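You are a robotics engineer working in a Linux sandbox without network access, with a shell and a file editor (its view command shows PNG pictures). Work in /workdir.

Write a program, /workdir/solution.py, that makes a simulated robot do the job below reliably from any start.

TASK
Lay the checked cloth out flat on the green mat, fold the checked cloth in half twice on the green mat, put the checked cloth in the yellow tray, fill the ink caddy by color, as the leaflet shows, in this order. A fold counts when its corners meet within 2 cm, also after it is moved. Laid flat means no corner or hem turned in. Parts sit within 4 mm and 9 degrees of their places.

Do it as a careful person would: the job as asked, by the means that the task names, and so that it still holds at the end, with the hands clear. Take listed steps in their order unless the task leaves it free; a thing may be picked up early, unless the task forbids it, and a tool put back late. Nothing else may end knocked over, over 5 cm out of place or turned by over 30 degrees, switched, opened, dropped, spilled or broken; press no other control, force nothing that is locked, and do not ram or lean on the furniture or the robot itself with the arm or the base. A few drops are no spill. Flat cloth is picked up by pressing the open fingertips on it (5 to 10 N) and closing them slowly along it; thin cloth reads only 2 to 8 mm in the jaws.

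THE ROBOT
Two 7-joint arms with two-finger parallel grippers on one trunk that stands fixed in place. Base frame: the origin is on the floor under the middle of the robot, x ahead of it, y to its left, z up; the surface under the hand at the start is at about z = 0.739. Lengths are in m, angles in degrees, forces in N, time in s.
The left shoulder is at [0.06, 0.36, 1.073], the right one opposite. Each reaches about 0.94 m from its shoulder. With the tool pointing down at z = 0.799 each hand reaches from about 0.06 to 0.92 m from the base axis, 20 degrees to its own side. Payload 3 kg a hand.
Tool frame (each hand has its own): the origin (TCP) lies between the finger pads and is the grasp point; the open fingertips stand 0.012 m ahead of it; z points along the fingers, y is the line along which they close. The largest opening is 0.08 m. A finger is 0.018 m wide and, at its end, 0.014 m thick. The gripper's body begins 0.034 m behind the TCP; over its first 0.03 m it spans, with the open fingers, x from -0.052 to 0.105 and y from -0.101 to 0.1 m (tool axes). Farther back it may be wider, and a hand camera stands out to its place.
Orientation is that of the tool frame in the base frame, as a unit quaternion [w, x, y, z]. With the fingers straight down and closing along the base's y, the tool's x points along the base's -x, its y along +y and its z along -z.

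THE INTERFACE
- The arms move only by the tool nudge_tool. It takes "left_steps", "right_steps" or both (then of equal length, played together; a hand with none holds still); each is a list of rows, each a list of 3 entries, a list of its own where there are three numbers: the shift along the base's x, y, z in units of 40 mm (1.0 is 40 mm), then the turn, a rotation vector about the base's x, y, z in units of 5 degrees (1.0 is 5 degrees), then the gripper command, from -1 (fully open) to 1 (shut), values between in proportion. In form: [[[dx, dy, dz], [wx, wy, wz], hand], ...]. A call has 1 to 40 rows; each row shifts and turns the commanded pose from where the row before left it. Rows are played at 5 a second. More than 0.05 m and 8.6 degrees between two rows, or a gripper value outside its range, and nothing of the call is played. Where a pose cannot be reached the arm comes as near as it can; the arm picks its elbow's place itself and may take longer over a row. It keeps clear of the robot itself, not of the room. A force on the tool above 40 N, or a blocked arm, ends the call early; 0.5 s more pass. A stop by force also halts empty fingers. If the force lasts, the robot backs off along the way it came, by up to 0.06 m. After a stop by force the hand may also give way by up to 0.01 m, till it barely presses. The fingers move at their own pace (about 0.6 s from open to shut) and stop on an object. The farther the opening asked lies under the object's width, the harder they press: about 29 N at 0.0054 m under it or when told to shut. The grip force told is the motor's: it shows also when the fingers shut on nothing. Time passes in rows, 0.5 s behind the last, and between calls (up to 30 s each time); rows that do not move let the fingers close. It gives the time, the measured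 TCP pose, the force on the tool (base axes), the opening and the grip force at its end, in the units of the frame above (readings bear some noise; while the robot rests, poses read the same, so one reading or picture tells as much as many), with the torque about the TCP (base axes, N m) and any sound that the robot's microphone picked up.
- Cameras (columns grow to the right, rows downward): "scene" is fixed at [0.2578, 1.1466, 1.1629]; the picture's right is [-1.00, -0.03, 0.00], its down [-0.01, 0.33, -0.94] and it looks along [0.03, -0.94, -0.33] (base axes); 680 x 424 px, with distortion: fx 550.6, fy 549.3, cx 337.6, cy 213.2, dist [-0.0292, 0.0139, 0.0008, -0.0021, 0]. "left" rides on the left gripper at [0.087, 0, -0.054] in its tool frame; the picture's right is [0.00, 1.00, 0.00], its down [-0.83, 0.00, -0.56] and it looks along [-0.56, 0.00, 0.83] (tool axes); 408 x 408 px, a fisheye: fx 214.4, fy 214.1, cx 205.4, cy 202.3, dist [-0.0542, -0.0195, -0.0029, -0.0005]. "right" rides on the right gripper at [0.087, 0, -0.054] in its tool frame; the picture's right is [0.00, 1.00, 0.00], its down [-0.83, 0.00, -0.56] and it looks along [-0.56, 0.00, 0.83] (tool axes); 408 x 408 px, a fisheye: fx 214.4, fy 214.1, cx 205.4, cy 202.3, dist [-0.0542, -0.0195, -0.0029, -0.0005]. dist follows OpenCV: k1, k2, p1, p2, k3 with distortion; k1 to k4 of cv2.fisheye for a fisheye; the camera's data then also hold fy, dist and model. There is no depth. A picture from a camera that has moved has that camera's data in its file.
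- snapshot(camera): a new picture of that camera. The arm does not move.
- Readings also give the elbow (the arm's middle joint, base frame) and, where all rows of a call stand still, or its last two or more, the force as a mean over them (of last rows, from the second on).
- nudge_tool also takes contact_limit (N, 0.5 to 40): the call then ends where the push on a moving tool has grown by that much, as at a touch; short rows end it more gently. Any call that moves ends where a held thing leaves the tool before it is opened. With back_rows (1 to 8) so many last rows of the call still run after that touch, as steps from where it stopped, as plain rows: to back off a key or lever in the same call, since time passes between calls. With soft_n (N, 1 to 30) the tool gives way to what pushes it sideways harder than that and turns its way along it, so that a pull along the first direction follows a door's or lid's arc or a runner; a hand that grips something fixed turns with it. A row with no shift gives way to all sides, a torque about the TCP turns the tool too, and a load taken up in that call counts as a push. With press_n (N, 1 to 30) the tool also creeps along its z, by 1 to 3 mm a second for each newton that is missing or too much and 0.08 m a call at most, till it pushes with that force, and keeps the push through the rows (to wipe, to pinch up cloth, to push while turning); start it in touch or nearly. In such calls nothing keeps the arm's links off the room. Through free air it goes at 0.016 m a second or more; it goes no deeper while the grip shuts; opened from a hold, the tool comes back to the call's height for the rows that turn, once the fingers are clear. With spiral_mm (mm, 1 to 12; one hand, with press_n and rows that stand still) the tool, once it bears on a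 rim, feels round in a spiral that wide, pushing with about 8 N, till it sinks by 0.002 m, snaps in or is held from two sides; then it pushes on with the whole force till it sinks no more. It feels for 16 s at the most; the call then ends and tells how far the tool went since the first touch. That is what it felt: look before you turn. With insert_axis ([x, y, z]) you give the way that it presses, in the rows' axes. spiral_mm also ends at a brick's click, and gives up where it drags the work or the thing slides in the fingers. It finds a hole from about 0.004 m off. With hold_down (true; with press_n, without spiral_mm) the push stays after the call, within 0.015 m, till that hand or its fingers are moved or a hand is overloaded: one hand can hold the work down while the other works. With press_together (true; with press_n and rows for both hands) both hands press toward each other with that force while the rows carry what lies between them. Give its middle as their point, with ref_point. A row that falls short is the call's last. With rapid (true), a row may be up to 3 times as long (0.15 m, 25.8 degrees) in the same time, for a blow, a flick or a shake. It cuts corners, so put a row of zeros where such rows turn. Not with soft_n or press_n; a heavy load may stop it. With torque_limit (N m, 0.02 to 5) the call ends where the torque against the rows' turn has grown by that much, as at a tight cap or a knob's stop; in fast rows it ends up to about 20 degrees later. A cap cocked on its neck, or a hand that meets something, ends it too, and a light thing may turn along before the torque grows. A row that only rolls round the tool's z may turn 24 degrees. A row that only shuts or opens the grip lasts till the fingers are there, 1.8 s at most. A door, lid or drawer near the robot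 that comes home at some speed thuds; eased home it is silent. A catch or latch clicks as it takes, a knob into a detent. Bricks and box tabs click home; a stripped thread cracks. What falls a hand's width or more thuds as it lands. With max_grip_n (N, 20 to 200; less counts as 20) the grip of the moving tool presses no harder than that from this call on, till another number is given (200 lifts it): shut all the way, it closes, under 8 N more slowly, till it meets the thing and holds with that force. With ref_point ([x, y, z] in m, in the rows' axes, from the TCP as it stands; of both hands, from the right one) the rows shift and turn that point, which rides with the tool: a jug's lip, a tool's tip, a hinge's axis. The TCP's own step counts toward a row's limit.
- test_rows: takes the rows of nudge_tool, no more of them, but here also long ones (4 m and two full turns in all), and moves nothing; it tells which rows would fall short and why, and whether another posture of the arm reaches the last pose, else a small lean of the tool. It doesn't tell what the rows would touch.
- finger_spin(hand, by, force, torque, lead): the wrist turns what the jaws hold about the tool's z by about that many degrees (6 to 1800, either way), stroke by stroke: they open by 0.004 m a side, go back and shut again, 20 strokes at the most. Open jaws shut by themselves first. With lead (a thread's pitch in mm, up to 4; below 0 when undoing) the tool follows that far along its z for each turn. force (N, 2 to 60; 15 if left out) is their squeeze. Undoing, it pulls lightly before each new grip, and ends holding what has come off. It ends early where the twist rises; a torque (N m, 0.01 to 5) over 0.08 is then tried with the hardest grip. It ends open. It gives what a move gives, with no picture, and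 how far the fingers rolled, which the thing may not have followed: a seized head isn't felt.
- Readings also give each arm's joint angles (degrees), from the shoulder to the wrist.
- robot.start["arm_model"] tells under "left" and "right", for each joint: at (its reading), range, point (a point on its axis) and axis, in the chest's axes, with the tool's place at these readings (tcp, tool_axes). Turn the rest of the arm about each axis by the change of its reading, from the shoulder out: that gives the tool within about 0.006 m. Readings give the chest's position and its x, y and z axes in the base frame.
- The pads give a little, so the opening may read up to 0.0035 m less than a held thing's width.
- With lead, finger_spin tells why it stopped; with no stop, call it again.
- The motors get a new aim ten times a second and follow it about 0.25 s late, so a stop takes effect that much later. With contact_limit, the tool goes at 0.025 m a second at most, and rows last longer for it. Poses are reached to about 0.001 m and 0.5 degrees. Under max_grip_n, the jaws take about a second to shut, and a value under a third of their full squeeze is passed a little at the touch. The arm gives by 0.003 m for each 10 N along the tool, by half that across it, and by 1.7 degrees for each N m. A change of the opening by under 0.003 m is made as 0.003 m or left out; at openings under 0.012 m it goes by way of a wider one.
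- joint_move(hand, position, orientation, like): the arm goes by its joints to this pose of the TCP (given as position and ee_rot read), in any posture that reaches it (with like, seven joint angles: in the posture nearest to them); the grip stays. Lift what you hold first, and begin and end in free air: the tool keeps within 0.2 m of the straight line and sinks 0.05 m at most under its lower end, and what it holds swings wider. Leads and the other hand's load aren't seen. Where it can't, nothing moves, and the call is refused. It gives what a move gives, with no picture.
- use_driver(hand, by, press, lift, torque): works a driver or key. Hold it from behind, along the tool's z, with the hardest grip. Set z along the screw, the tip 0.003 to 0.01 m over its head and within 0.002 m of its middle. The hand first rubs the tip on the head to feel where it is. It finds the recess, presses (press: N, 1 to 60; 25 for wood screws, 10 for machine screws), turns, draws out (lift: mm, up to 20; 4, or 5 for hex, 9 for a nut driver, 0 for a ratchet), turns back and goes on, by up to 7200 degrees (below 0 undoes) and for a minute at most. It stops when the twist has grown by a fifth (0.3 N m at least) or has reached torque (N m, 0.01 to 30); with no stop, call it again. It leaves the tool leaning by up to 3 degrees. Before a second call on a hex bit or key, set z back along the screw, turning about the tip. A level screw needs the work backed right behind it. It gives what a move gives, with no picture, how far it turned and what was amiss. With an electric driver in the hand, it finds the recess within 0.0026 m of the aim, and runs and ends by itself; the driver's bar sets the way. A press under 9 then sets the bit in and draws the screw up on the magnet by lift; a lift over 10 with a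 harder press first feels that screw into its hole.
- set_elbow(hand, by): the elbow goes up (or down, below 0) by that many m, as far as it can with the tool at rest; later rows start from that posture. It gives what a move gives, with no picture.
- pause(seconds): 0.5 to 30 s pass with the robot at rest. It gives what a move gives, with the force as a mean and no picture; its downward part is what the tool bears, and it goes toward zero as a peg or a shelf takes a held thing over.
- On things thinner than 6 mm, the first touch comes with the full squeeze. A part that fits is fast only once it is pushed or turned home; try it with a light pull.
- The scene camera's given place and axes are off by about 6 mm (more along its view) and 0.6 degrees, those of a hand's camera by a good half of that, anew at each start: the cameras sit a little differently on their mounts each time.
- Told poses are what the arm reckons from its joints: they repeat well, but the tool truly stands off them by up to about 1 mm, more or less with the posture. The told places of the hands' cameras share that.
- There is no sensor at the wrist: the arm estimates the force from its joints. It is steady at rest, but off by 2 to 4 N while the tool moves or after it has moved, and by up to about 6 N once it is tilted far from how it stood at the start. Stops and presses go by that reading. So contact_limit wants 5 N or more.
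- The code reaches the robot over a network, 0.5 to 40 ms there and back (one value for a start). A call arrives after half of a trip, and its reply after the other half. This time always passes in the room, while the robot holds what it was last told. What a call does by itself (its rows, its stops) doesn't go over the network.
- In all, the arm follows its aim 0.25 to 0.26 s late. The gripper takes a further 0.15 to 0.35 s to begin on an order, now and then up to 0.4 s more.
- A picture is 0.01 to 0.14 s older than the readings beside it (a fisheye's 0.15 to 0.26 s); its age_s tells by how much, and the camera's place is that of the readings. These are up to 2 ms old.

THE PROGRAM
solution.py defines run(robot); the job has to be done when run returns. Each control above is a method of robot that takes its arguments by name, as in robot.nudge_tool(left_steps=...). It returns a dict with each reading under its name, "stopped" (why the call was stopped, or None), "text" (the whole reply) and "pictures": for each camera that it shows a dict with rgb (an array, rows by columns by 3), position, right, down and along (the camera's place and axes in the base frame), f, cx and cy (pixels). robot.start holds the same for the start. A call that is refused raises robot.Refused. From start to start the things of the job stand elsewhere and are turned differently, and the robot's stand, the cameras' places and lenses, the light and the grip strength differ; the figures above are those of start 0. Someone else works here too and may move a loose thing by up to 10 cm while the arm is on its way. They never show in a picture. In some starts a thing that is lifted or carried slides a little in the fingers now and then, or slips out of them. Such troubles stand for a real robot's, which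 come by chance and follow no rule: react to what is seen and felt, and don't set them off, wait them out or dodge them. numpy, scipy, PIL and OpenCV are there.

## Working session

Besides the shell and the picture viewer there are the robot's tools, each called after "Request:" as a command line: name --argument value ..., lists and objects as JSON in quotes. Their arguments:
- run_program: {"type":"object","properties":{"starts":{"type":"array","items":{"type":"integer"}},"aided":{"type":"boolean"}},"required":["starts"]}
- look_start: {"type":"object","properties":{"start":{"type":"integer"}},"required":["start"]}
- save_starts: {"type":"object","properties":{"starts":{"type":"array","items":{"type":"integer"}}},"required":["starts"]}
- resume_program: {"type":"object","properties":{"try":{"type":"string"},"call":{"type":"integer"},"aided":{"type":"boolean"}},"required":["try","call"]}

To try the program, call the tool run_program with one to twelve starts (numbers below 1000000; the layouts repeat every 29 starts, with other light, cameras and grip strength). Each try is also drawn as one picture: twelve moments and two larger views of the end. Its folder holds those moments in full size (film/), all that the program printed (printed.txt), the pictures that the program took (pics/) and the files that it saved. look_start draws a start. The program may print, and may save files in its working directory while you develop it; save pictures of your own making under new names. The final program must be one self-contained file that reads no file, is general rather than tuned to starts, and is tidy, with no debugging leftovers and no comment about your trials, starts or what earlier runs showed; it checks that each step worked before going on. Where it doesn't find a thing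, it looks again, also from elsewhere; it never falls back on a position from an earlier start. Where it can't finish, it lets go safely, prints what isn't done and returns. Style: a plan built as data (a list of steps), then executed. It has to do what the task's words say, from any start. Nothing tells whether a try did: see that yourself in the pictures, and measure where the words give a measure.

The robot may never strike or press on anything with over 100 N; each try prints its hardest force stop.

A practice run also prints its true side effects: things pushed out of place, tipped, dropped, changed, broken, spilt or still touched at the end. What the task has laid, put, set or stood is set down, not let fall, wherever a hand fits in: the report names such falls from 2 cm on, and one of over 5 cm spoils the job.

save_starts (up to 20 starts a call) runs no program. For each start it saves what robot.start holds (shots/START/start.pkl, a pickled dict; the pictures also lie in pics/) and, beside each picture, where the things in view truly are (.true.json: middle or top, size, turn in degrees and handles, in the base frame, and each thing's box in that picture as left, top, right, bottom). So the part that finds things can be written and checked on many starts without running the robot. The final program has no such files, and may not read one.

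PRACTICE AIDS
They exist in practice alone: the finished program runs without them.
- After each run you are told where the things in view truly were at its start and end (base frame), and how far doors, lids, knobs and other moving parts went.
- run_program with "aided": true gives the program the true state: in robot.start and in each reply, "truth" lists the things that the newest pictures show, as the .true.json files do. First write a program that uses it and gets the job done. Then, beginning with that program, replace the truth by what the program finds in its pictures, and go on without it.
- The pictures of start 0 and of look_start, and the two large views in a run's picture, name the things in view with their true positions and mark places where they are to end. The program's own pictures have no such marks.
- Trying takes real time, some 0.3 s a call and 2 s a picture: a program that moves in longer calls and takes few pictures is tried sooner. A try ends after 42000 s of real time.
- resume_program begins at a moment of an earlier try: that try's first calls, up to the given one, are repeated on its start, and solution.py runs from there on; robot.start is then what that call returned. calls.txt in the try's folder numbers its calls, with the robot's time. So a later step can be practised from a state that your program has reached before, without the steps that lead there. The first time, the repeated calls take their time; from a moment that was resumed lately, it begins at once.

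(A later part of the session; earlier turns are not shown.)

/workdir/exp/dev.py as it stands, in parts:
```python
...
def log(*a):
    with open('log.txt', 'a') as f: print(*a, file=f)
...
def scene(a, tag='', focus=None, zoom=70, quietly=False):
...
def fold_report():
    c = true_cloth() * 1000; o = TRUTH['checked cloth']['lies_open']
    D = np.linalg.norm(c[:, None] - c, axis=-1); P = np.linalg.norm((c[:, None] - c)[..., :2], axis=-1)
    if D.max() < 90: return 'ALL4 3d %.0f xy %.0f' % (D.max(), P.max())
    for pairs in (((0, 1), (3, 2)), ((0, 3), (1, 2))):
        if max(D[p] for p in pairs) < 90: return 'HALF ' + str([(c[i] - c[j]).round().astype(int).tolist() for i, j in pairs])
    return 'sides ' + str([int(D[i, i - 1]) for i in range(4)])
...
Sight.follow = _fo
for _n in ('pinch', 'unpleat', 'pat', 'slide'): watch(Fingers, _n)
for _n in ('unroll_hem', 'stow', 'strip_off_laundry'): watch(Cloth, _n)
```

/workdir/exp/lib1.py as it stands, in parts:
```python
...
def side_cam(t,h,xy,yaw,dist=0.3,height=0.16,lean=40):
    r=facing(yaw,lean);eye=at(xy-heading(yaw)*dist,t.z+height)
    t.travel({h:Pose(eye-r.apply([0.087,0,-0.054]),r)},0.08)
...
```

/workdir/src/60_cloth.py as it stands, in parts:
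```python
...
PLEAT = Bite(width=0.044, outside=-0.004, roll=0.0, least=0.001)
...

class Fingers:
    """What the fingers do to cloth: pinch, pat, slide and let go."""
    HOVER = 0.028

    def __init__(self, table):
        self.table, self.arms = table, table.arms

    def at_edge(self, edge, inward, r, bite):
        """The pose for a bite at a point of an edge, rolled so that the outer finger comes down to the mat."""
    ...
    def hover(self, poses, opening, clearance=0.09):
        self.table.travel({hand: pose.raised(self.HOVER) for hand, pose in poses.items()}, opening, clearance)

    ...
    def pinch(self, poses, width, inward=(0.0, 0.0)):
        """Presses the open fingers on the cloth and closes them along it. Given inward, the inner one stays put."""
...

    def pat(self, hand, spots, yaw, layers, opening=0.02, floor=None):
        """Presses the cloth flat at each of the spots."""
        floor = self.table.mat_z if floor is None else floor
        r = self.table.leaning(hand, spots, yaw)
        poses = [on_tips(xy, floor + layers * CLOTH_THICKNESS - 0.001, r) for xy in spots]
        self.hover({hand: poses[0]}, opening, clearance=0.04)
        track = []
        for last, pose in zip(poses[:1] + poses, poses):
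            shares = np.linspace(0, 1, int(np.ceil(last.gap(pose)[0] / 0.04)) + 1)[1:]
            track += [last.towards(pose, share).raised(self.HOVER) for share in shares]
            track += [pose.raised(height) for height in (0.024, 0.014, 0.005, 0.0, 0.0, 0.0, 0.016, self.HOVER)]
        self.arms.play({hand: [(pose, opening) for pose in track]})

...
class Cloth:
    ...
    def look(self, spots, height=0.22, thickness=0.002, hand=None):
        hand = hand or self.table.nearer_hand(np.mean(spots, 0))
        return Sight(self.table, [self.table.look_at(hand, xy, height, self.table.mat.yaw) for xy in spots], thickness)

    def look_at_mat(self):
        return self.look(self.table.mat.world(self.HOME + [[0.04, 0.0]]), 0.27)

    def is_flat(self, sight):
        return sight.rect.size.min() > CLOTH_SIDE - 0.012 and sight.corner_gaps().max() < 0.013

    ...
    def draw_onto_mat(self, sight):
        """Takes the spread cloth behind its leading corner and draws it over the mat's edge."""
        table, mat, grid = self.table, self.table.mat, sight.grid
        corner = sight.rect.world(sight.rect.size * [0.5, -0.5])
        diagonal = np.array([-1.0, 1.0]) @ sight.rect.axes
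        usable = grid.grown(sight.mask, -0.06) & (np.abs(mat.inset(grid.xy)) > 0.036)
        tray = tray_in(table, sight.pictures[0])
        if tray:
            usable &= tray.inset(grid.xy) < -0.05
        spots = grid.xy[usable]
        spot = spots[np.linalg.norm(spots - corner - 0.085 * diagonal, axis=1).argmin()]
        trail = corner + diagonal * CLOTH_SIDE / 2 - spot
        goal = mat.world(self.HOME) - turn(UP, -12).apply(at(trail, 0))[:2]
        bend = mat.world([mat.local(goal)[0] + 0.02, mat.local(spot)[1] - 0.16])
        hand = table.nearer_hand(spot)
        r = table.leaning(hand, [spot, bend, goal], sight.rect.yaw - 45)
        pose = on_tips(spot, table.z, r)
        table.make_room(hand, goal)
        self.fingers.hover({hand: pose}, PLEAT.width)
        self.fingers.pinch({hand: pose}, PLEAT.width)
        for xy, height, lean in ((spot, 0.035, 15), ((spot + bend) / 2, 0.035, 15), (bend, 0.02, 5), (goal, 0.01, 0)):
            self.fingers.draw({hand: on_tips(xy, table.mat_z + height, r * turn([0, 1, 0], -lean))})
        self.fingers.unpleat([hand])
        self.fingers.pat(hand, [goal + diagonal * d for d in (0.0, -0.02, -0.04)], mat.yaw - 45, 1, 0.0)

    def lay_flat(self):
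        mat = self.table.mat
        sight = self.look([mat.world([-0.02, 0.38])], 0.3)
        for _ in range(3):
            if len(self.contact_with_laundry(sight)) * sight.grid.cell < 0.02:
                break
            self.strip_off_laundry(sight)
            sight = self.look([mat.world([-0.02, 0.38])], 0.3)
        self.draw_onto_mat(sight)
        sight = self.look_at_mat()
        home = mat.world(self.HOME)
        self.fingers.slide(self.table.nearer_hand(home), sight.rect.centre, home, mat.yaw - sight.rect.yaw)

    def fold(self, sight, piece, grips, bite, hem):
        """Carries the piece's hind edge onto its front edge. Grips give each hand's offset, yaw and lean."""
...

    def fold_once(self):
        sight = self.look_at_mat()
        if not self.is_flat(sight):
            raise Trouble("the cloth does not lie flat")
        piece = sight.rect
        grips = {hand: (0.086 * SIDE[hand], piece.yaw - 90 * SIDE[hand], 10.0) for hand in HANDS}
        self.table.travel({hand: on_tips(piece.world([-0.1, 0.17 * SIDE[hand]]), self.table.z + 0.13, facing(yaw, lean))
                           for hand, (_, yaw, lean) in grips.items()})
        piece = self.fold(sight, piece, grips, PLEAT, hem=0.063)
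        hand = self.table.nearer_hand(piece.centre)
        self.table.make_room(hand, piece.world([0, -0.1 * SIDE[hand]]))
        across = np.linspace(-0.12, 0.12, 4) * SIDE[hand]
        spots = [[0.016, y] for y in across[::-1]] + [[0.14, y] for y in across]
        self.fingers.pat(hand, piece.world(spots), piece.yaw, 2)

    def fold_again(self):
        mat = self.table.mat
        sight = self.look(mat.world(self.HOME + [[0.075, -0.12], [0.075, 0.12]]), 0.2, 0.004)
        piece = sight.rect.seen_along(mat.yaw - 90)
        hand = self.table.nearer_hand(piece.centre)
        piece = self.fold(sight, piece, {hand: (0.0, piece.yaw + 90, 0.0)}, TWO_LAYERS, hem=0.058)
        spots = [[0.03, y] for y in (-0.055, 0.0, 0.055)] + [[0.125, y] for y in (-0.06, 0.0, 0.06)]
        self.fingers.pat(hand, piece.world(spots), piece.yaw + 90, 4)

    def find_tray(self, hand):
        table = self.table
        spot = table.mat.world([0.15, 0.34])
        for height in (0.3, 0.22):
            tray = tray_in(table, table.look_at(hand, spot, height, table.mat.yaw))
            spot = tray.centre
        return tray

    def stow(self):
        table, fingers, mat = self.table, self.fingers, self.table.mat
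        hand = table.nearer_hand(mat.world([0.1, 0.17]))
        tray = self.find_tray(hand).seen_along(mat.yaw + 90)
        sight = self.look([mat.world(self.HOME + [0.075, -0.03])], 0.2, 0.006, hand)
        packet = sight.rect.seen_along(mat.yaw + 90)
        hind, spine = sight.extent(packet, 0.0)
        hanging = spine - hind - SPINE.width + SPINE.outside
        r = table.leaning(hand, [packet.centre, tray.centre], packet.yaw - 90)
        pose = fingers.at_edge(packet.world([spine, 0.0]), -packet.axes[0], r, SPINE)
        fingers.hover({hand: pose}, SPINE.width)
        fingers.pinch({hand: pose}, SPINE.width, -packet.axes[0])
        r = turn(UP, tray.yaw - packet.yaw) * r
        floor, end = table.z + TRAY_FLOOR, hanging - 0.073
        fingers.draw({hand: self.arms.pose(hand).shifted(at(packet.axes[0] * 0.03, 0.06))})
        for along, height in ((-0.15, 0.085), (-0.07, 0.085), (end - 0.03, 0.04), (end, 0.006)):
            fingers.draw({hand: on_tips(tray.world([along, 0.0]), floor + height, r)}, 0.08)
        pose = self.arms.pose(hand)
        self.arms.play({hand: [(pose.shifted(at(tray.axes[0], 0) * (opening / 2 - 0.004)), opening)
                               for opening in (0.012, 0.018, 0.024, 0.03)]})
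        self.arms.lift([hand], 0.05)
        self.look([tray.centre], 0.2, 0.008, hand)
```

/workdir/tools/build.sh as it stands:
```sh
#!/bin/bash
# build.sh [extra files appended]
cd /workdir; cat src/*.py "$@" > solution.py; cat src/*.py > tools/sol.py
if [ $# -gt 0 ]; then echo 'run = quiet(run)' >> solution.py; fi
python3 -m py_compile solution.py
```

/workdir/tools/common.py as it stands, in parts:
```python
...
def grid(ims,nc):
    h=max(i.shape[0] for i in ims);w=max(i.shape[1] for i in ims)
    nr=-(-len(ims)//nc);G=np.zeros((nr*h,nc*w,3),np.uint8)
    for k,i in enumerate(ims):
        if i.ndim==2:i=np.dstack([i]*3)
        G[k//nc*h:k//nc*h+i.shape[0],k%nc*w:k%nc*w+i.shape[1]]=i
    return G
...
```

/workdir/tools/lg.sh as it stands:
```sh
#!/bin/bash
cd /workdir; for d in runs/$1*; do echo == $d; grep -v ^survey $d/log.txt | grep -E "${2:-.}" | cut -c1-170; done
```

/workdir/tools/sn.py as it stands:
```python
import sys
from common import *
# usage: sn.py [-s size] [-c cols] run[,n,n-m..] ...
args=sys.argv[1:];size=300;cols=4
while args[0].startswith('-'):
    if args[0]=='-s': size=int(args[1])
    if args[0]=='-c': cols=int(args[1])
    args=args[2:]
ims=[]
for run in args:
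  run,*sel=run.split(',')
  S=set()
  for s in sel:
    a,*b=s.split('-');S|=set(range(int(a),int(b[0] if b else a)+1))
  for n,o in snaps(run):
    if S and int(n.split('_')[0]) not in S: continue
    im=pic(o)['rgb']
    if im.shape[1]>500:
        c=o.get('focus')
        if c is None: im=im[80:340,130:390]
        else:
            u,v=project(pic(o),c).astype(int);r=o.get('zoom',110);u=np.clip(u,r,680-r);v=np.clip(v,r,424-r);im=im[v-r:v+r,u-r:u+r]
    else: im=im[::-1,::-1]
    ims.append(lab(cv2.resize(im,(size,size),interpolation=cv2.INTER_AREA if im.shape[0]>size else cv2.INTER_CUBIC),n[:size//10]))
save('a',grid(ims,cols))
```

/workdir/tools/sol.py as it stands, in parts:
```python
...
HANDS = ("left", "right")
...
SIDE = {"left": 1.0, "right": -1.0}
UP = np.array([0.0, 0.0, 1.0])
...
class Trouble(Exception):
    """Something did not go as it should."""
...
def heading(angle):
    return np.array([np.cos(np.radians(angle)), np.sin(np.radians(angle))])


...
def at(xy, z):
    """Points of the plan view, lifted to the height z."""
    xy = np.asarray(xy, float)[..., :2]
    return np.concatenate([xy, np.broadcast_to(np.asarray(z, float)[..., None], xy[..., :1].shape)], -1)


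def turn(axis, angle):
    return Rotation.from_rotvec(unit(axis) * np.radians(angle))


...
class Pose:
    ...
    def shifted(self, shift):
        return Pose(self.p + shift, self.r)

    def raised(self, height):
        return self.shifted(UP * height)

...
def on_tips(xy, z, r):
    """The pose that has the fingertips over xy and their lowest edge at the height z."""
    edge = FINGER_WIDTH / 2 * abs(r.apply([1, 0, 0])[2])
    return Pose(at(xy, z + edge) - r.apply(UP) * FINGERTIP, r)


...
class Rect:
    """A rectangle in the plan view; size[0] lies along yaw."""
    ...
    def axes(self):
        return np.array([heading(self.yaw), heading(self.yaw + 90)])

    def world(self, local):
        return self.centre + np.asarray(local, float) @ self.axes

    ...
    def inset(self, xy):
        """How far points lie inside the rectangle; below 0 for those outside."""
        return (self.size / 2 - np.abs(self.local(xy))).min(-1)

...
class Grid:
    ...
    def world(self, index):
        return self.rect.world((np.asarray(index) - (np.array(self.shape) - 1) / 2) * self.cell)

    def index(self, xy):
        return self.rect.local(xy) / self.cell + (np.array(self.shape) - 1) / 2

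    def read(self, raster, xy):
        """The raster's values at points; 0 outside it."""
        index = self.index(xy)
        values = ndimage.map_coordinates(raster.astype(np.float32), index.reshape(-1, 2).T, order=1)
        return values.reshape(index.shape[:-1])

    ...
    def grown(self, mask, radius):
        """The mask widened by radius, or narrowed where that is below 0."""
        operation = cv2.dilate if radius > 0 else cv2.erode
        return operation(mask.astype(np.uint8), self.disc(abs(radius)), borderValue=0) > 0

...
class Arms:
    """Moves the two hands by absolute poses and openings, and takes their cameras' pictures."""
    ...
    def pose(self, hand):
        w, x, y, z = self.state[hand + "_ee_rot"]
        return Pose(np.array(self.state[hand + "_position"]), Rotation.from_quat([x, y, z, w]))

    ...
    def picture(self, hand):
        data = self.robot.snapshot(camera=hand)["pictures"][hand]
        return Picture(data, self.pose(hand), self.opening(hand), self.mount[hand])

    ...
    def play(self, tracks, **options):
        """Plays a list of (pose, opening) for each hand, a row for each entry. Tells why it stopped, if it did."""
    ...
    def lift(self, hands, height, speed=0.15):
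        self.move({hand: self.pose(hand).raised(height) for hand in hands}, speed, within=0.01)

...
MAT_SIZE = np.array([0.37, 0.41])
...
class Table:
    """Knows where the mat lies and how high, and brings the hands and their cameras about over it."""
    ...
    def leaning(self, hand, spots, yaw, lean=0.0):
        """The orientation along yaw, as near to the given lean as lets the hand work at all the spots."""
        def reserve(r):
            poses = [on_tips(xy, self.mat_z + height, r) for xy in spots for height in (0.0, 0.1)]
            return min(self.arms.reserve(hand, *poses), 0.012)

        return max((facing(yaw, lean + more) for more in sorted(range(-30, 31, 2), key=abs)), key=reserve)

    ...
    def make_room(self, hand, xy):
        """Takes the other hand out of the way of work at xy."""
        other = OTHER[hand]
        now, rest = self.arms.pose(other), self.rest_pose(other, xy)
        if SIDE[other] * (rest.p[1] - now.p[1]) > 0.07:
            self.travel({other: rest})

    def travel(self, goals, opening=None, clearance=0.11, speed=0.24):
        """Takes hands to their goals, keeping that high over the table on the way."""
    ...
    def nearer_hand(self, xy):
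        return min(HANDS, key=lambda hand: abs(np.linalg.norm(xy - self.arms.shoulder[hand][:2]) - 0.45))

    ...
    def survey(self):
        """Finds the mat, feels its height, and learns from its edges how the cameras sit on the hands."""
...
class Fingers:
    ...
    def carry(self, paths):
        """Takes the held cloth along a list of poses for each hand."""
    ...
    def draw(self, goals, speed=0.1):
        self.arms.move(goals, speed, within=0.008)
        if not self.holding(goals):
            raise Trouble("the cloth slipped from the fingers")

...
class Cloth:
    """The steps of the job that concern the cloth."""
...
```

Request:
resume_program --try "041_start7" --call 101 --aided true

```text
start 7: the program ran to its end; ended at 177 s after 22 calls; force stops 0; side effects: none; picture: runs/043_start7/film.png
truly, at the start (base frame, m): checked cloth middle [0.627, 0.322, 0.735], its own corners [[0.534, 0.498, 0.689], [0.515, 0.198, 0.665], [0.743, 0.151, 0.744], [0.79, 0.45, 0.742]], 86% lying open; green mat top [0.715, -0.021, 0.743], turned -94.0 degrees; yellow tray top [0.883, 0.296, 0.745], turned -95.0 degrees; pink ink cube middle [0.62, -0.446, 0.752], turned -3.0 degrees; pink dauber middle [0.556, -0.293, 0.767], turned -155.0 degrees; pink ink refill middle [0.558, -0.361, 0.771], turned -154.0 degrees; yellow ink cube middle [0.538, -0.417, 0.752], turned -50.0 degrees; yellow dauber middle [0.646, -0.24, 0.767], turned 27.0 degrees; yellow ink refill middle [0.625, -0.372, 0.771], turned -96.0 degrees; blue ink cube middle [0.67, -0.396, 0.752], turned -172.0 degrees; blue dauber middle [0.661, -0.32, 0.767], turned 61.0 degrees; blue ink refill middle [0.673, -0.448, 0.771], turned -91.0 degrees; oak ink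 caddy middle [0.787, -0.352, 0.752], turned -94.0 degrees
truly, at the end (base frame, m): checked cloth middle [0.66, 0.058, 0.756], its own corners [[0.756, 0.025, 0.744], [0.703, -0.034, 0.744], [0.707, -0.035, 0.746], [0.745, 0.038, 0.745]], 26% lying open; green mat top [0.715, -0.021, 0.743], turned -94.0 degrees; yellow tray top [0.883, 0.296, 0.745], turned -95.0 degrees; pink ink cube middle [0.62, -0.446, 0.752], turned -3.0 degrees; pink dauber middle [0.556, -0.293, 0.767], turned -155.0 degrees; pink ink refill middle [0.558, -0.361, 0.771], turned -154.0 degrees; yellow ink cube middle [0.538, -0.417, 0.752], turned -50.0 degrees; yellow dauber middle [0.646, -0.24, 0.767], turned 27.0 degrees; yellow ink refill middle [0.625, -0.372, 0.771], turned -96.0 degrees; blue ink cube middle [0.67, -0.396, 0.752], turned -172.0 degrees; blue dauber middle [0.661, -0.32, 0.767], turned 61.0 degrees; blue ink refill middle [0.673, -0.448, 0.771], turned -91.0 degrees; yellow tray middle [0.883, 0.296, 0.755], turned -95.0 degrees; ink caddy leaflet middle [1.033, -0.088, 0.874], turned -102.0 degrees; oak ink caddy middle [0.787, -0.352, 0.752], turned -94.0 degrees
```

```bash
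cd /workdir; tools/lg.sh 043; cd tools; python3 sn.py -s 250 -c 5 043,1,4,7,10,13 043,2,5,8,11,14
```

```text
== runs/043_start7
  #1 hang [[734, -62, 744], [698, -69, 751], [701, -90, 759], [726, -61, 750]] top 0.896 open 0.12
  #4 trip [[751, -14, 744], [701, -60, 744], [711, -60, 744], [741, -3, 744]] top 0.868 open 0.17
  #7 laid [[756, 23, 744], [706, -29, 744], [709, -32, 745], [745, 36, 745]] top 0.798 open 0.24
ALL4 3d 76 xy 76 [14]
  #10 open [[756, 25, 744], [703, -33, 744], [707, -34, 746], [745, 38, 745]] top 0.791 open 0.26
  #13 free [[756, 25, 744], [703, -34, 744], [707, -35, 746], [745, 38, 745]] top 0.79 open 0.26
ALL4 3d 83 xy 83 [20]
```

View /workdir/v/a.png

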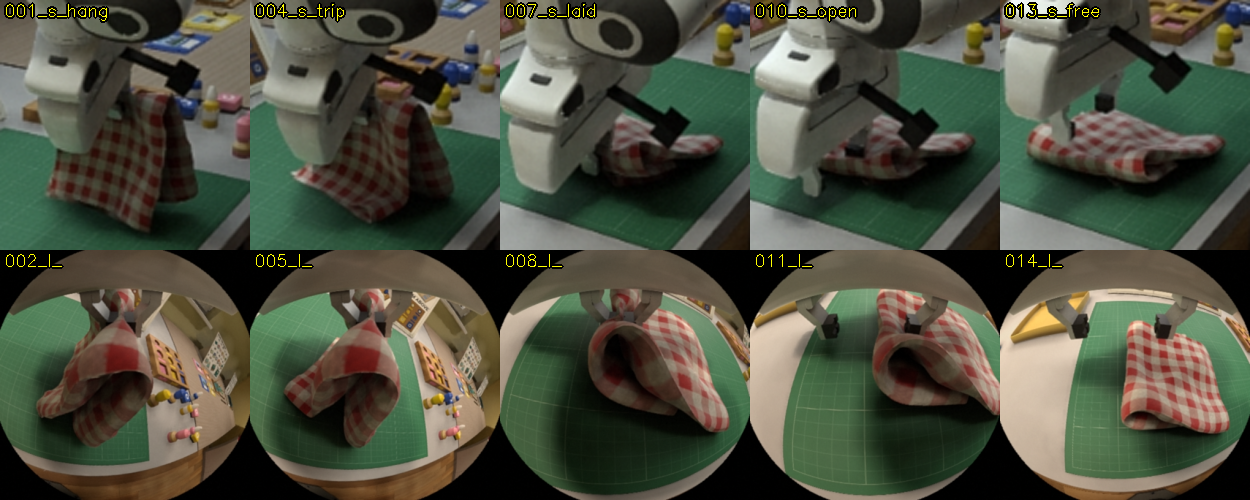

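```bash
cd /workdir && cat > exp/e25.py <<'E'
def run(robot):
    a=Arms(robot);t=Table(a);t.survey();c=Cloth(t);f=c.fingers;h='left'
    p=a.pose(h)
    tray=Rect(np.array([0.883,0.296]),np.full(2,0.195),-95)
    fr=Rect(tray.world([0.0975,0]),np.zeros(2),tray.yaw)
    side_cam(t,'right',fr.world([0.1,0]),30,0.4,0.16,35)
    r=t.leaning(h,[tray.centre],fr.yaw+90);log(r.apply(UP))
    def P(x,z,y=0,w=0): return on_tips(fr.world([x,y]),t.mat_z+z,turn(UP,w)*r)
    f.draw({h:p.raised(0.12)},0.08)
    f.draw({h:P(-0.06,0.16)},0.12);f.draw({h:P(-0.055,0.122)},0.08)
    scene(a,'hang');[a.picture(h) for h in HANDS]
    def path(pts): return {h:[P(*v) for v in pts]}
    f.carry(path([(x,0.122) for x in np.linspace(-0.045,0,6)]+[(0.085*np.sin(k),0.122-0.085*(1-np.cos(k))) for k in np.linspace(0.1,0.9,9)]))
    scene(a,'trip');[a.picture(h) for h in HANDS]
    f.carry(path([(0.067+0.06*k,0.09-0.06*k,-0.02*k*k,-15*k) for k in np.linspace(0.1,1,10)]+[(0.127+0.11*k,0.03-0.02*k,-0.02-0.06*k,-15-15*k) for k in np.linspace(0.1,1,10)]))
    scene(a,'laid');[a.picture(h) for h in HANDS];log(fold_report(),_CALLS)
    a.play({h:[(a.pose(h).shifted(at(heading(fr.yaw-30),0)*(o/2-0.004)),o) for o in np.arange(0.012,0.061,0.008)]})
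    scene(a,'open');[a.picture(h) for h in HANDS]
    a.lift([h],0.06);scene(a,'free');log(fold_report(),_CALLS);[a.picture(h) for h in HANDS]
E
tools/build.sh exp/dev.py exp/lib1.py exp/e25.py
```

```text
(no output)
```

Request:
resume_program --try "041_start7" --call 101 --aided true

```text
start 7: the program ran to its end; ended at 163 s after 3 calls; force stops 0; side effects: ink cloth is still touched; picture: runs/044_start7/film.png
truly, at the start (base frame, m): checked cloth middle [0.627, 0.322, 0.735], its own corners [[0.534, 0.498, 0.689], [0.515, 0.198, 0.665], [0.743, 0.151, 0.744], [0.79, 0.45, 0.742]], 86% lying open; green mat top [0.715, -0.021, 0.743], turned -94.0 degrees; yellow tray top [0.883, 0.296, 0.745], turned -95.0 degrees; pink ink cube middle [0.62, -0.446, 0.752], turned -3.0 degrees; pink dauber middle [0.556, -0.293, 0.767], turned -155.0 degrees; pink ink refill middle [0.558, -0.361, 0.771], turned -154.0 degrees; yellow ink cube middle [0.538, -0.417, 0.752], turned -50.0 degrees; yellow dauber middle [0.646, -0.24, 0.767], turned 27.0 degrees; yellow ink refill middle [0.625, -0.372, 0.771], turned -96.0 degrees; blue ink cube middle [0.67, -0.396, 0.752], turned -172.0 degrees; blue dauber middle [0.661, -0.32, 0.767], turned 61.0 degrees; blue ink refill middle [0.673, -0.448, 0.771], turned -91.0 degrees; oak ink caddy middle [0.787, -0.352, 0.752], turned -94.0 degrees
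truly, at the end (base frame, m): checked cloth middle [0.654, 0.018, 0.764], its own corners [[0.748, 0.126, 0.744], [0.703, -0.104, 0.744], [0.707, -0.102, 0.745], [0.74, 0.121, 0.746]], 38% lying open; green mat top [0.715, -0.021, 0.743], turned -94.0 degrees; yellow tray top [0.883, 0.296, 0.745], turned -95.0 degrees; pink ink cube middle [0.62, -0.446, 0.752], turned -3.0 degrees; pink dauber middle [0.556, -0.293, 0.767], turned -155.0 degrees; pink ink refill middle [0.558, -0.361, 0.771], turned -154.0 degrees; yellow ink cube middle [0.538, -0.417, 0.752], turned -50.0 degrees; yellow dauber middle [0.646, -0.24, 0.767], turned 27.0 degrees; yellow ink refill middle [0.625, -0.372, 0.771], turned -96.0 degrees; blue ink cube middle [0.67, -0.396, 0.752], turned -172.0 degrees; blue dauber middle [0.661, -0.32, 0.767], turned 61.0 degrees; blue ink refill middle [0.673, -0.448, 0.771], turned -91.0 degrees; yellow tray middle [0.883, 0.296, 0.755], turned -95.0 degrees; oak ink caddy middle [0.787, -0.352, 0.752], turned -94.0 degrees; ink caddy leaflet middle [1.033, -0.088, 0.874], turned -102.0 degrees
CRASH Trouble('a hand cannot reach its goal') [('run', 1102), ('side_cam', 1077), ('travel', 505), ('move', 367)]
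```

```bash
cd /workdir; tools/lg.sh 044; cd tools; python3 sn.py -s 250 -c 5 044,1,4,7,10,13 044,2,5,8,11,14
```

```text
== runs/044_start7
   !! 162.1 side_cam.travel.move.glide right hand out of reach, approached as far as the arm can: row 8 (row 8: the arm would meet the other arm; short by 0.036 m and 4.0
   !! 162.8 side_cam.travel.move.glide right hand out of reach, approached as far as the arm can: row 1 (row 1: the arm would meet the other arm; short by 0.018 m and 2.0
   !! 163.5 side_cam.travel.move.glide right hand out of reach, approached as far as the arm can: row 1 (row 1: the arm would meet the other arm; short by 0.018 m and 2.0Traceback (most recent call last):
  File "/workdir/tools/sn.py", line 25, in <module>
    save('a',grid(ims,cols))
             ~~~~^^^^^^^^^^
  File "/workdir/tools/common.py", line 11, in grid
    h=max(i.shape[0] for i in ims);w=max(i.shape[1] for i in ims)
ValueError: max() iterable argument is empty
```

```bash
cd /workdir && sed -i '/side_cam/d; s/\[a.picture(h) for h in HANDS\]/a.picture(h)/' exp/e25.py; tools/build.sh exp/dev.py exp/lib1.py exp/e25.py
```

```text
(no output)
```

Request:
resume_program --try "041_start7" --call 101 --aided true

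```text
start 7: the program ran to its end; ended at 179 s after 17 calls; force stops 0; side effects: none; picture: runs/045_start7/film.png
truly, at the start (base frame, m): checked cloth middle [0.627, 0.322, 0.735], its own corners [[0.534, 0.498, 0.689], [0.515, 0.198, 0.665], [0.743, 0.151, 0.744], [0.79, 0.45, 0.742]], 86% lying open; green mat top [0.715, -0.021, 0.743], turned -94.0 degrees; yellow tray top [0.883, 0.296, 0.745], turned -95.0 degrees; pink ink cube middle [0.62, -0.446, 0.752], turned -3.0 degrees; pink dauber middle [0.556, -0.293, 0.767], turned -155.0 degrees; pink ink refill middle [0.558, -0.361, 0.771], turned -154.0 degrees; yellow ink cube middle [0.538, -0.417, 0.752], turned -50.0 degrees; yellow dauber middle [0.646, -0.24, 0.767], turned 27.0 degrees; yellow ink refill middle [0.625, -0.372, 0.771], turned -96.0 degrees; blue ink cube middle [0.67, -0.396, 0.752], turned -172.0 degrees; blue dauber middle [0.661, -0.32, 0.767], turned 61.0 degrees; blue ink refill middle [0.673, -0.448, 0.771], turned -91.0 degrees; oak ink caddy middle [0.787, -0.352, 0.752], turned -94.0 degrees
truly, at the end (base frame, m): checked cloth middle [0.802, -0.004, 0.75], its own corners [[0.922, 0.006, 0.742], [0.888, 0.015, 0.745], [0.889, -0.002, 0.744], [0.911, 0.013, 0.746]], 29% lying open; green mat top [0.715, -0.021, 0.743], turned -94.0 degrees; yellow tray top [0.883, 0.296, 0.745], turned -95.0 degrees; pink ink cube middle [0.62, -0.446, 0.752], turned -3.0 degrees; pink dauber middle [0.556, -0.293, 0.767], turned -155.0 degrees; pink ink refill middle [0.558, -0.361, 0.771], turned -154.0 degrees; yellow ink cube middle [0.538, -0.417, 0.752], turned -50.0 degrees; yellow dauber middle [0.646, -0.24, 0.767], turned 27.0 degrees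; yellow ink refill middle [0.625, -0.372, 0.771], turned -96.0 degrees; blue ink cube middle [0.67, -0.396, 0.752], turned -172.0 degrees; blue dauber middle [0.661, -0.32, 0.767], turned 61.0 degrees; blue ink refill middle [0.673, -0.448, 0.771], turned -91.0 degrees; ink caddy leaflet middle [1.033, -0.088, 0.874], turned -102.0 degrees; oak ink caddy middle [0.787, -0.352, 0.752], turned -94.0 degrees; yellow tray middle [0.883, 0.296, 0.755], turned -95.0 degrees
```

```bash
cd /workdir; tools/lg.sh 045; cd tools; python3 sn.py -s 250 -c 5 045,1,3,5,7,9 045,2,4,6,8,10
```

```text
== runs/045_start7
[ 0.2746 -0.024  -0.9613]
  #1 hang [[991, 295, 778], [949, 204, 772], [961, 186, 785], [982, 293, 779]] top 0.911 open 0.16
  #3 trip [[991, 194, 773], [958, 193, 771], [964, 174, 768], [978, 196, 774]] top 0.884 open 0.2
  #5 laid [[921, 4, 742], [888, 16, 745], [889, -1, 744], [910, 12, 746]] top 0.809 open 0.25
ALL4 3d 35 xy 35 [11]
  #7 open [[922, 6, 742], [888, 15, 745], [889, -2, 744], [911, 13, 746]] top 0.772 open 0.29
  #9 free [[922, 6, 742], [888, 15, 745], [889, -2, 744], [911, 13, 746]] top 0.772 open 0.29
ALL4 3d 35 xy 35 [16]
```

View /workdir/v/a.png

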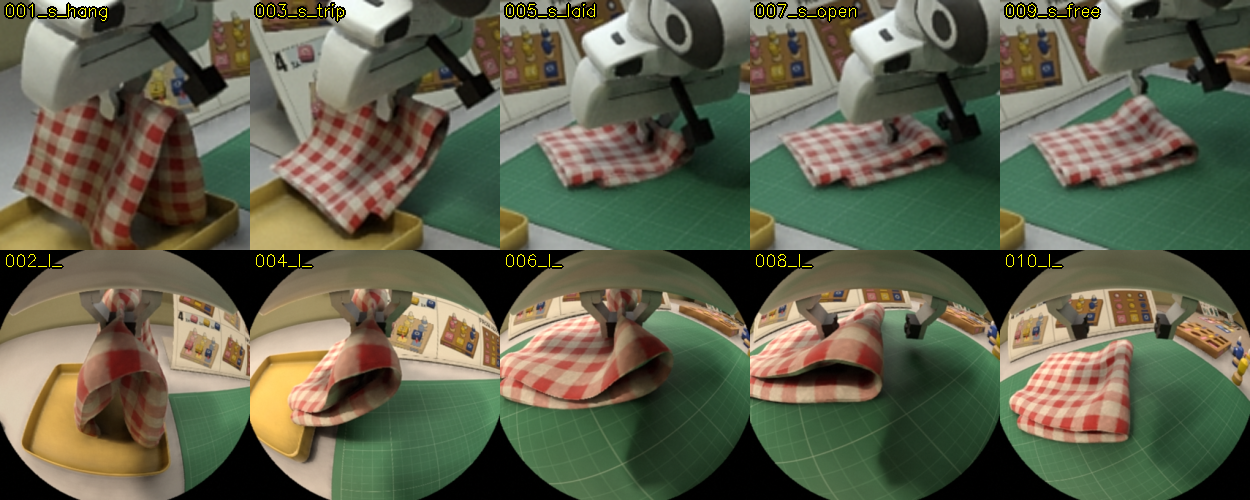

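```bash
cd /workdir && python3 - <<'E'
s=open('src/60_cloth.py').read()
i=s.index("    def fold_once(self):");j=s.index("    def fold_again(self):")
s=s[:i]+'''    def fold_once(self):
        """Lifts the cloth by its middle line, so that the halves hang together, and lays it down trailing."""
        table, fingers, mat = self.table, self.fingers, self.table.mat
        sight = self.look_at_mat()
        if not self.is_flat(sight):
            raise Trouble("the cloth does not lie flat")
        piece = sight.rect
        way = 1.0 if mat.centre[0] < 0.56 else -1.0
        lane = Rect(mat.world(self.HOME), MAT_SIZE, mat.yaw)
        aside = {hand: 0.086 * SIDE[hand] for hand in HANDS}
        upright = {hand: table.leaning(hand, lane.world([[x, aside[hand]] for x in (-0.1, 0.1)]),
                                       lane.yaw - 90 * SIDE[hand], 10.0) for hand in HANDS}

        def poses(frame, along, height):
            return {hand: on_tips(frame.world([way * along, aside[hand]]), table.mat_z + height,
                                  turn(UP, frame.yaw - lane.yaw) * upright[hand]) for hand in HANDS}

        table.travel({hand: pose.shifted([0, 0.08 * SIDE[hand], 0]) for hand, pose in poses(piece, 0, 0.13).items()})
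        fingers.hover(poses(piece, 0, 0), PLEAT.width)
        fingers.pinch(poses(piece, 0, 0), PLEAT.width)
        fingers.draw(poses(piece, -0.02, 0.08))
        fingers.draw(poses(lane, -0.12, 0.16))
        slope = [poses(lane, along, np.interp(along, [-0.12, -0.04, 0.08], [0.138, 0.115, 0.008]))
                 for along in np.linspace(-0.11, 0.1, 24)]
        fingers.carry({hand: [step[hand] for step in slope] for hand in HANDS})
        fingers.let_go(HANDS, way * lane.axes[0])
        hand = table.nearer_hand(lane.centre)
        table.make_room(hand, lane.world([0, -0.1 * SIDE[hand]]))
        fingers.pat(hand, lane.world([[way * 0.108, y * SIDE[hand]] for y in np.linspace(0.12, -0.12, 4)]), lane.yaw, 2)

'''+s[j:]
s=s.replace('''    def pat(self, hand, spots''','''    def let_go(self, hands, ahead):
        """Opens the fingers a little, towards the side that the held fold is to fall on."""
        self.arms.play({hand: [(self.arms.pose(hand).shifted(at(ahead, 0) * (opening / 2 - 0.004)), opening)
                               for opening in (0.012, 0.018, 0.024, 0.03)] for hand in hands})
        self.arms.lift(hands, 0.05)

    def pat(self, hand, spots''')
s=s.replace("sight = self.look(mat.world(self.HOME + [[0.075, -0.12], [0.075, 0.12]]), 0.2, 0.004)","sight = self.look(mat.world(self.HOME + [[0.03, -0.12], [0.03, 0.12]]), 0.22, 0.004)")
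s=s.replace("        piece = self.fold(sight, piece, {hand: (0.0","        self.table.make_room(hand, piece.world([0.1 * SIDE[hand], 0]))\n        piece = self.fold(sight, piece, {hand: (0.0")
s=s.replace("self.look([mat.world(self.HOME + [0.075, -0.03])], 0.2, 0.006, hand)","self.look([mat.world(self.HOME + [0.03, -0.03])], 0.22, 0.006, hand)")
s=s.replace("grid.grown(sight.mask, -0.06) & (np.abs(mat.inset(grid.xy)) > 0.036)","grid.grown(sight.mask, -0.04) & (np.abs(mat.inset(grid.xy)) > 0.03)").replace("corner - 0.085 * diagonal","corner - 0.05 * diagonal").replace("sight.rect.yaw - 45)","sight.rect.yaw + GRIP_YAW)")
s=s.replace("mat.yaw - sight.rect.yaw)\n","1.2 * (mat.yaw - sight.rect.yaw))\n").replace("[goal + diagonal * d for d in (0.0, -0.02, -0.04)], mat.yaw - 45, 1, 0.0","[goal + heading(mat.yaw + GRIP_YAW) * d for d in (0.0, 0.03, -0.03)], mat.yaw + GRIP_YAW, 1, 0.0")
s=s.replace("class Fingers:","GRIP_YAW = 45\n\n\nclass Fingers:")
open('src/60_cloth.py','w').write(s)
E
sed -i "s/for _n in ('pinch', 'unpleat', 'pat', 'slide')/for _n in ('pinch', 'unpleat', 'pat', 'slide', 'let_go')/" exp/dev.py
cat > exp/e21.py <<'E'
START=int(os.getcwd().split('start')[-1])
def run(robot):
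    a=Arms(robot);t=Table(a);t.survey();c=Cloth(t);log('call',_CALLS)
    c.is_flat=lambda s:s.area>0.085
    c.lay_flat();c.fold_once();c.fold_again();c.stow()
E
tools/build.sh exp/dev.py exp/e21.py
```

```text
(no output)
```

Request:
run_program --starts '[0,1,3,5,7]' --aided true

```text
start 0: the program ran to its end; ended at 62 s after 36 calls; force stops 0; side effects: none; picture: runs/046_start0/film.png
truly, at the start (base frame, m): checked cloth middle [0.328, 0.424, 0.734], its own corners [[0.221, 0.569, 0.667], [0.217, 0.268, 0.691], [0.48, 0.283, 0.742], [0.459, 0.585, 0.74]], 89% lying open; green mat top [0.433, 0.11, 0.741], turned -91.0 degrees; yellow tray top [0.581, 0.479, 0.743], turned -79.0 degrees; pink ink cube middle [0.265, -0.217, 0.75], turned -97.0 degrees; pink dauber middle [0.362, -0.264, 0.765], turned -29.0 degrees; pink ink refill middle [0.402, -0.15, 0.769], turned -87.0 degrees; yellow ink cube middle [0.3, -0.275, 0.75], turned 171.0 degrees; yellow dauber middle [0.316, -0.115, 0.765], turned -15.0 degrees; yellow ink refill middle [0.414, -0.245, 0.769], turned -78.0 degrees; blue ink cube middle [0.259, -0.155, 0.75], turned 32.0 degrees; blue dauber middle [0.318, -0.182, 0.765], turned -92.0 degrees; blue ink refill middle [0.356, -0.317, 0.769], turned -41.0 degrees; ink caddy leaflet middle [0.772, -0.036, 0.872], turned -104.0 degrees; oak ink caddy middle [0.526, -0.216, 0.75], turned -91.0 degrees; yellow tray middle [0.581, 0.479, 0.753], turned -79.0 degrees
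truly, at the end (base frame, m): checked cloth middle [0.323, 0.424, 0.734], its own corners [[0.218, 0.566, 0.661], [0.211, 0.265, 0.691], [0.467, 0.297, 0.742], [0.452, 0.586, 0.74]], 86% lying open; green mat top [0.433, 0.11, 0.741], turned -91.0 degrees; yellow tray top [0.581, 0.479, 0.743], turned -79.0 degrees; pink ink cube middle [0.265, -0.217, 0.75], turned -97.0 degrees; pink dauber middle [0.362, -0.264, 0.765], turned -29.0 degrees; pink ink refill middle [0.402, -0.15, 0.769], turned -87.0 degrees; yellow ink cube middle [0.3, -0.275, 0.75], turned 171.0 degrees; yellow dauber middle [0.316, -0.115, 0.765], turned -15.0 degrees; yellow ink refill middle [0.414, -0.245, 0.769], turned -78.0 degrees; blue ink cube middle [0.259, -0.155, 0.75], turned 32.0 degrees; blue dauber middle [0.318, -0.182, 0.765], turned -92.0 degrees; blue ink refill middle [0.356, -0.317, 0.769], turned -41.0 degrees; yellow tray middle [0.581, 0.479, 0.753], turned -79.0 degrees; oak ink caddy middle [0.526, -0.216, 0.75], turned -91.0 degrees; folded blue baby t-shirt middle [0.432, 0.698, 0.749]; folded blue baby t-shirt middle [0.438, 0.704, 0.768]
CRASH Trouble('the cloth slipped from the fingers') [('run', 1085), ('lay_flat', 862), ('draw_onto_mat', 850), ('draw', 750)]

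start 1: the program ran to its end; ended at 58 s after 35 calls; force stops 0; side effects: none; picture: runs/046_start1/film.png
truly, at the start (base frame, m): checked cloth middle [0.368, 0.483, 0.728], its own corners [[0.255, 0.632, 0.669], [0.271, 0.331, 0.674], [0.52, 0.344, 0.736], [0.498, 0.645, 0.734]], 88% lying open; green mat top [0.493, 0.154, 0.735], turned -87.0 degrees; yellow tray top [0.636, 0.489, 0.737], turned -98.0 degrees; pink ink cube middle [0.346, -0.169, 0.744], turned 147.0 degrees; pink dauber middle [0.404, -0.158, 0.759], turned 121.0 degrees; pink ink refill middle [0.467, -0.12, 0.763], turned -83.0 degrees; yellow ink cube middle [0.329, -0.251, 0.744], turned -7.0 degrees; yellow dauber middle [0.39, -0.102, 0.759], turned -155.0 degrees; yellow ink refill middle [0.459, -0.168, 0.763], turned -171.0 degrees; blue ink cube middle [0.455, -0.219, 0.744], turned 49.0 degrees; blue dauber middle [0.397, -0.262, 0.759], turned -72.0 degrees; blue ink refill middle [0.464, -0.279, 0.763], turned -136.0 degrees; yellow tray middle [0.636, 0.489, 0.747], turned -98.0 degrees; oak ink caddy middle [0.605, -0.166, 0.744], turned -87.0 degrees; folded blue baby t-shirt middle [0.462, 0.747, 0.762]
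truly, at the end (base frame, m): checked cloth middle [0.374, 0.472, 0.73], its own corners [[0.254, 0.616, 0.674], [0.269, 0.315, 0.689], [0.508, 0.353, 0.738], [0.505, 0.632, 0.734]], 85% lying open; green mat top [0.493, 0.154, 0.735], turned -87.0 degrees; yellow tray top [0.636, 0.489, 0.737], turned -98.0 degrees; pink ink cube middle [0.346, -0.169, 0.744], turned 147.0 degrees; pink dauber middle [0.404, -0.158, 0.759], turned 121.0 degrees; pink ink refill middle [0.467, -0.12, 0.763], turned -83.0 degrees; yellow ink cube middle [0.329, -0.251, 0.744], turned -7.0 degrees; yellow dauber middle [0.39, -0.102, 0.759], turned -155.0 degrees; yellow ink refill middle [0.459, -0.168, 0.763], turned -171.0 degrees; blue ink cube middle [0.455, -0.219, 0.744], turned 49.0 degrees; blue dauber middle [0.397, -0.262, 0.759], turned -72.0 degrees; blue ink refill middle [0.464, -0.279, 0.763], turned -136.0 degrees; yellow tray middle [0.636, 0.489, 0.747], turned -98.0 degrees; folded blue baby t-shirt middle [0.457, 0.741, 0.743]; folded blue baby t-shirt middle [0.462, 0.747, 0.762]; oak ink caddy middle [0.605, -0.166, 0.744], turned -87.0 degrees
CRASH Trouble('the cloth slipped from the fingers') [('run', 1085), ('lay_flat', 862), ('draw_onto_mat', 850), ('draw', 750)]

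start 3: the program ran to its end; ended at 73 s after 44 calls; force stops 0; side effects: ink cloth is still touched; picture: runs/046_start3/film.png
truly, at the start (base frame, m): checked cloth middle [0.618, 0.273, 0.731], its own corners [[0.529, 0.449, 0.682], [0.5, 0.151, 0.663], [0.731, 0.099, 0.741], [0.784, 0.397, 0.738]], 86% lying open; green mat top [0.689, -0.094, 0.739], turned -97.0 degrees; yellow tray top [0.88, 0.222, 0.741], turned -109.0 degrees; pink ink cube middle [0.485, -0.4, 0.747], turned -158.0 degrees; pink dauber middle [0.611, -0.484, 0.763], turned 113.0 degrees; pink ink refill middle [0.617, -0.405, 0.767], turned 163.0 degrees; yellow ink cube middle [0.472, -0.463, 0.747], turned 125.0 degrees; yellow dauber middle [0.621, -0.361, 0.763], turned 176.0 degrees; yellow ink refill middle [0.545, -0.464, 0.767], turned 87.0 degrees; blue ink cube middle [0.533, -0.348, 0.747], turned -96.0 degrees; blue dauber middle [0.569, -0.409, 0.763], turned -173.0 degrees; blue ink refill middle [0.641, -0.309, 0.767], turned 3.0 degrees; yellow tray middle [0.88, 0.222, 0.751], turned -109.0 degrees; oak ink caddy middle [0.749, -0.428, 0.748], turned -97.0 degrees
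truly, at the end (base frame, m): checked cloth middle [0.685, 0.02, 0.742], its own corners [[0.587, 0.208, 0.738], [0.512, -0.086, 0.741], [0.783, -0.122, 0.74], [0.734, 0.142, 0.762]], 81% lying open; green mat top [0.689, -0.094, 0.739], turned -97.0 degrees; yellow tray top [0.88, 0.222, 0.741], turned -109.0 degrees; pink ink cube middle [0.485, -0.4, 0.747], turned -158.0 degrees; pink dauber middle [0.611, -0.484, 0.763], turned 113.0 degrees; pink ink refill middle [0.617, -0.405, 0.767], turned 163.0 degrees; yellow ink cube middle [0.472, -0.463, 0.747], turned 125.0 degrees; yellow dauber middle [0.621, -0.361, 0.763], turned 176.0 degrees; yellow ink refill middle [0.545, -0.464, 0.767], turned 87.0 degrees; blue ink cube middle [0.533, -0.348, 0.747], turned -96.0 degrees; blue dauber middle [0.569, -0.409, 0.763], turned -173.0 degrees; blue ink refill middle [0.641, -0.309, 0.767], turned 3.0 degrees; ink caddy leaflet middle [0.981, -0.297, 0.87], turned -95.0 degrees; oak ink caddy middle [0.749, -0.428, 0.748], turned -97.0 degrees; yellow tray middle [0.88, 0.222, 0.751], turned -109.0 degrees
CRASH Trouble('a hand cannot reach its goal') [('lay_flat', 862), ('draw_onto_mat', 850), ('draw', 748), ('move', 367)]

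start 5: the program ran to its end; ended at 63 s after 38 calls; force stops 0; side effects: none; picture: runs/046_start5/film.png
truly, at the start (base frame, m): checked cloth middle [0.365, 0.325, 0.732], its own corners [[0.281, 0.491, 0.668], [0.256, 0.192, 0.665], [0.488, 0.16, 0.743], [0.519, 0.461, 0.741]], 83% lying open; green mat top [0.449, -0.013, 0.742], turned -96.0 degrees; yellow tray top [0.659, 0.288, 0.744], turned -105.0 degrees; pink ink cube middle [0.335, -0.282, 0.75], turned 35.0 degrees; pink dauber middle [0.379, -0.371, 0.766], turned 0.0 degrees; pink ink refill middle [0.405, -0.255, 0.77], turned 51.0 degrees; yellow ink cube middle [0.23, -0.397, 0.75], turned 109.0 degrees; yellow dauber middle [0.276, -0.313, 0.766], turned -92.0 degrees; yellow ink refill middle [0.304, -0.402, 0.77], turned 77.0 degrees; blue ink cube middle [0.276, -0.242, 0.75], turned -88.0 degrees; blue dauber middle [0.33, -0.348, 0.766], turned 88.0 degrees; blue ink refill middle [0.223, -0.264, 0.77], turned -114.0 degrees; ink caddy leaflet middle [0.771, -0.235, 0.873], turned -90.0 degrees; oak ink caddy middle [0.512, -0.346, 0.751], turned -96.0 degrees; yellow tray middle [0.659, 0.288, 0.754], turned -105.0 degrees
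truly, at the end (base frame, m): checked cloth middle [0.358, 0.327, 0.73], its own corners [[0.279, 0.489, 0.657], [0.256, 0.188, 0.663], [0.477, 0.179, 0.746], [0.507, 0.467, 0.741]], 78% lying open; green mat top [0.449, -0.013, 0.742], turned -96.0 degrees; yellow tray top [0.659, 0.288, 0.744], turned -105.0 degrees; pink ink cube middle [0.335, -0.282, 0.75], turned 35.0 degrees; pink dauber middle [0.379, -0.371, 0.766], turned 0.0 degrees; pink ink refill middle [0.405, -0.255, 0.77], turned 51.0 degrees; yellow ink cube middle [0.23, -0.397, 0.75], turned 109.0 degrees; yellow dauber middle [0.276, -0.313, 0.766], turned -92.0 degrees; yellow ink refill middle [0.304, -0.402, 0.77], turned 77.0 degrees; blue ink cube middle [0.276, -0.242, 0.75], turned -88.0 degrees; blue dauber middle [0.33, -0.348, 0.766], turned 88.0 degrees; blue ink refill middle [0.223, -0.264, 0.77], turned -114.0 degrees; yellow tray middle [0.659, 0.288, 0.754], turned -105.0 degrees; oak ink caddy middle [0.512, -0.346, 0.751], turned -96.0 degrees; folded blue baby t-shirt middle [0.499, 0.573, 0.749]; folded blue baby t-shirt middle [0.505, 0.579, 0.769]
CRASH Trouble('the cloth slipped from the fingers') [('run', 1085), ('lay_flat', 862), ('draw_onto_mat', 850), ('draw', 750)]

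start 7: the program ran to its end; ended at 63 s after 39 calls; force stops 0; side effects: none; picture: runs/046_start7/film.png
truly, at the start (base frame, m): checked cloth middle [0.627, 0.322, 0.735], its own corners [[0.534, 0.498, 0.689], [0.515, 0.198, 0.665], [0.743, 0.151, 0.744], [0.79, 0.45, 0.742]], 86% lying open; green mat top [0.715, -0.021, 0.743], turned -94.0 degrees; yellow tray top [0.883, 0.296, 0.745], turned -95.0 degrees; pink ink cube middle [0.62, -0.446, 0.752], turned -3.0 degrees; pink dauber middle [0.556, -0.293, 0.767], turned -155.0 degrees; pink ink refill middle [0.558, -0.361, 0.771], turned -154.0 degrees; yellow ink cube middle [0.538, -0.417, 0.752], turned -50.0 degrees; yellow dauber middle [0.646, -0.24, 0.767], turned 27.0 degrees; yellow ink refill middle [0.625, -0.372, 0.771], turned -96.0 degrees; blue ink cube middle [0.67, -0.396, 0.752], turned -172.0 degrees; blue dauber middle [0.661, -0.32, 0.767], turned 61.0 degrees; blue ink refill middle [0.673, -0.448, 0.771], turned -91.0 degrees; oak ink caddy middle [0.787, -0.352, 0.752], turned -94.0 degrees
truly, at the end (base frame, m): checked cloth middle [0.631, 0.307, 0.738], its own corners [[0.526, 0.475, 0.689], [0.504, 0.174, 0.682], [0.748, 0.157, 0.753], [0.789, 0.442, 0.742]], 89% lying open; green mat top [0.715, -0.021, 0.743], turned -94.0 degrees; yellow tray top [0.883, 0.296, 0.745], turned -95.0 degrees; pink ink cube middle [0.62, -0.446, 0.752], turned -3.0 degrees; pink dauber middle [0.556, -0.293, 0.767], turned -155.0 degrees; pink ink refill middle [0.558, -0.361, 0.771], turned -154.0 degrees; yellow ink cube middle [0.538, -0.417, 0.752], turned -50.0 degrees; yellow dauber middle [0.646, -0.24, 0.767], turned 27.0 degrees; yellow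 ink refill middle [0.625, -0.372, 0.771], turned -96.0 degrees; blue ink cube middle [0.67, -0.396, 0.752], turned -172.0 degrees; blue dauber middle [0.661, -0.32, 0.767], turned 61.0 degrees; blue ink refill middle [0.673, -0.448, 0.771], turned -91.0 degrees; yellow tray middle [0.883, 0.296, 0.755], turned -95.0 degrees; folded blue baby t-shirt middle [0.75, 0.566, 0.751]; folded blue baby t-shirt middle [0.756, 0.572, 0.77]; ink caddy leaflet middle [1.033, -0.088, 0.874], turned -102.0 degrees
CRASH Trouble('the cloth slipped from the fingers') [('run', 1085), ('lay_flat', 862), ('draw_onto_mat', 850), ('draw', 750)]
```

```bash
cd /workdir; tools/lg.sh 046
```

```text
== runs/046_start0
call [26]
   sight [11] at [-76,309] size [220,296] yaw 3.3 area 0.72 gaps [6,10,1,5]
60 c35 #12 pinch sides [247, 302, 262, 289] top 12 0.86
== runs/046_start1
call [25]
   sight [11] at [-76,331] size [218,298] yaw 0.5 area 0.72 gaps [4,3,5,3]
57 c34 #12 pinch sides [257, 301, 247, 279] top 15 0.85
== runs/046_start3
call [26]
   sight [11] at [-78,349] size [216,297] yaw -3.2 area 0.71 gaps [2,1,9,3]
65 c38 #12 pinch 1.9 sides [269, 302, 231, 273] top 18 0.85
   !! 72.0 draw_onto_mat.draw.move.glide left hand out of reach, approached as far as the arm can: row 5 (row 5: the arm is stretched; short by 0.007 m and 0.0 degrees)
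   !! 72.7 draw_onto_mat.draw.move.glide left hand out of reach, approached as far as the arm can: row 1 (row 1: the arm is stretched; short by 0.007 m and 0.0 degrees)
   !! 73.4 draw_onto_mat.draw.move.glide left hand out of reach, approached as far as the arm can: row 1 (row 1: the arm is stretched; short by 0.006 m and 0.0 degrees)
== runs/046_start5
call [26]
   sight [11] at [-80,319] size [210,294] yaw 0.0 area 0.68 gaps [1,2,7,2]
62 c37 #12 pinch sides [244, 301, 234, 289] top 7 0.78
== runs/046_start7
call [26]
   sight [11] at [-77,326] size [219,296] yaw -3.2 area 0.71 gaps [1,5,12,5]
62 c38 #12 pinch sides [270, 301, 254, 288] top 14 0.89
```

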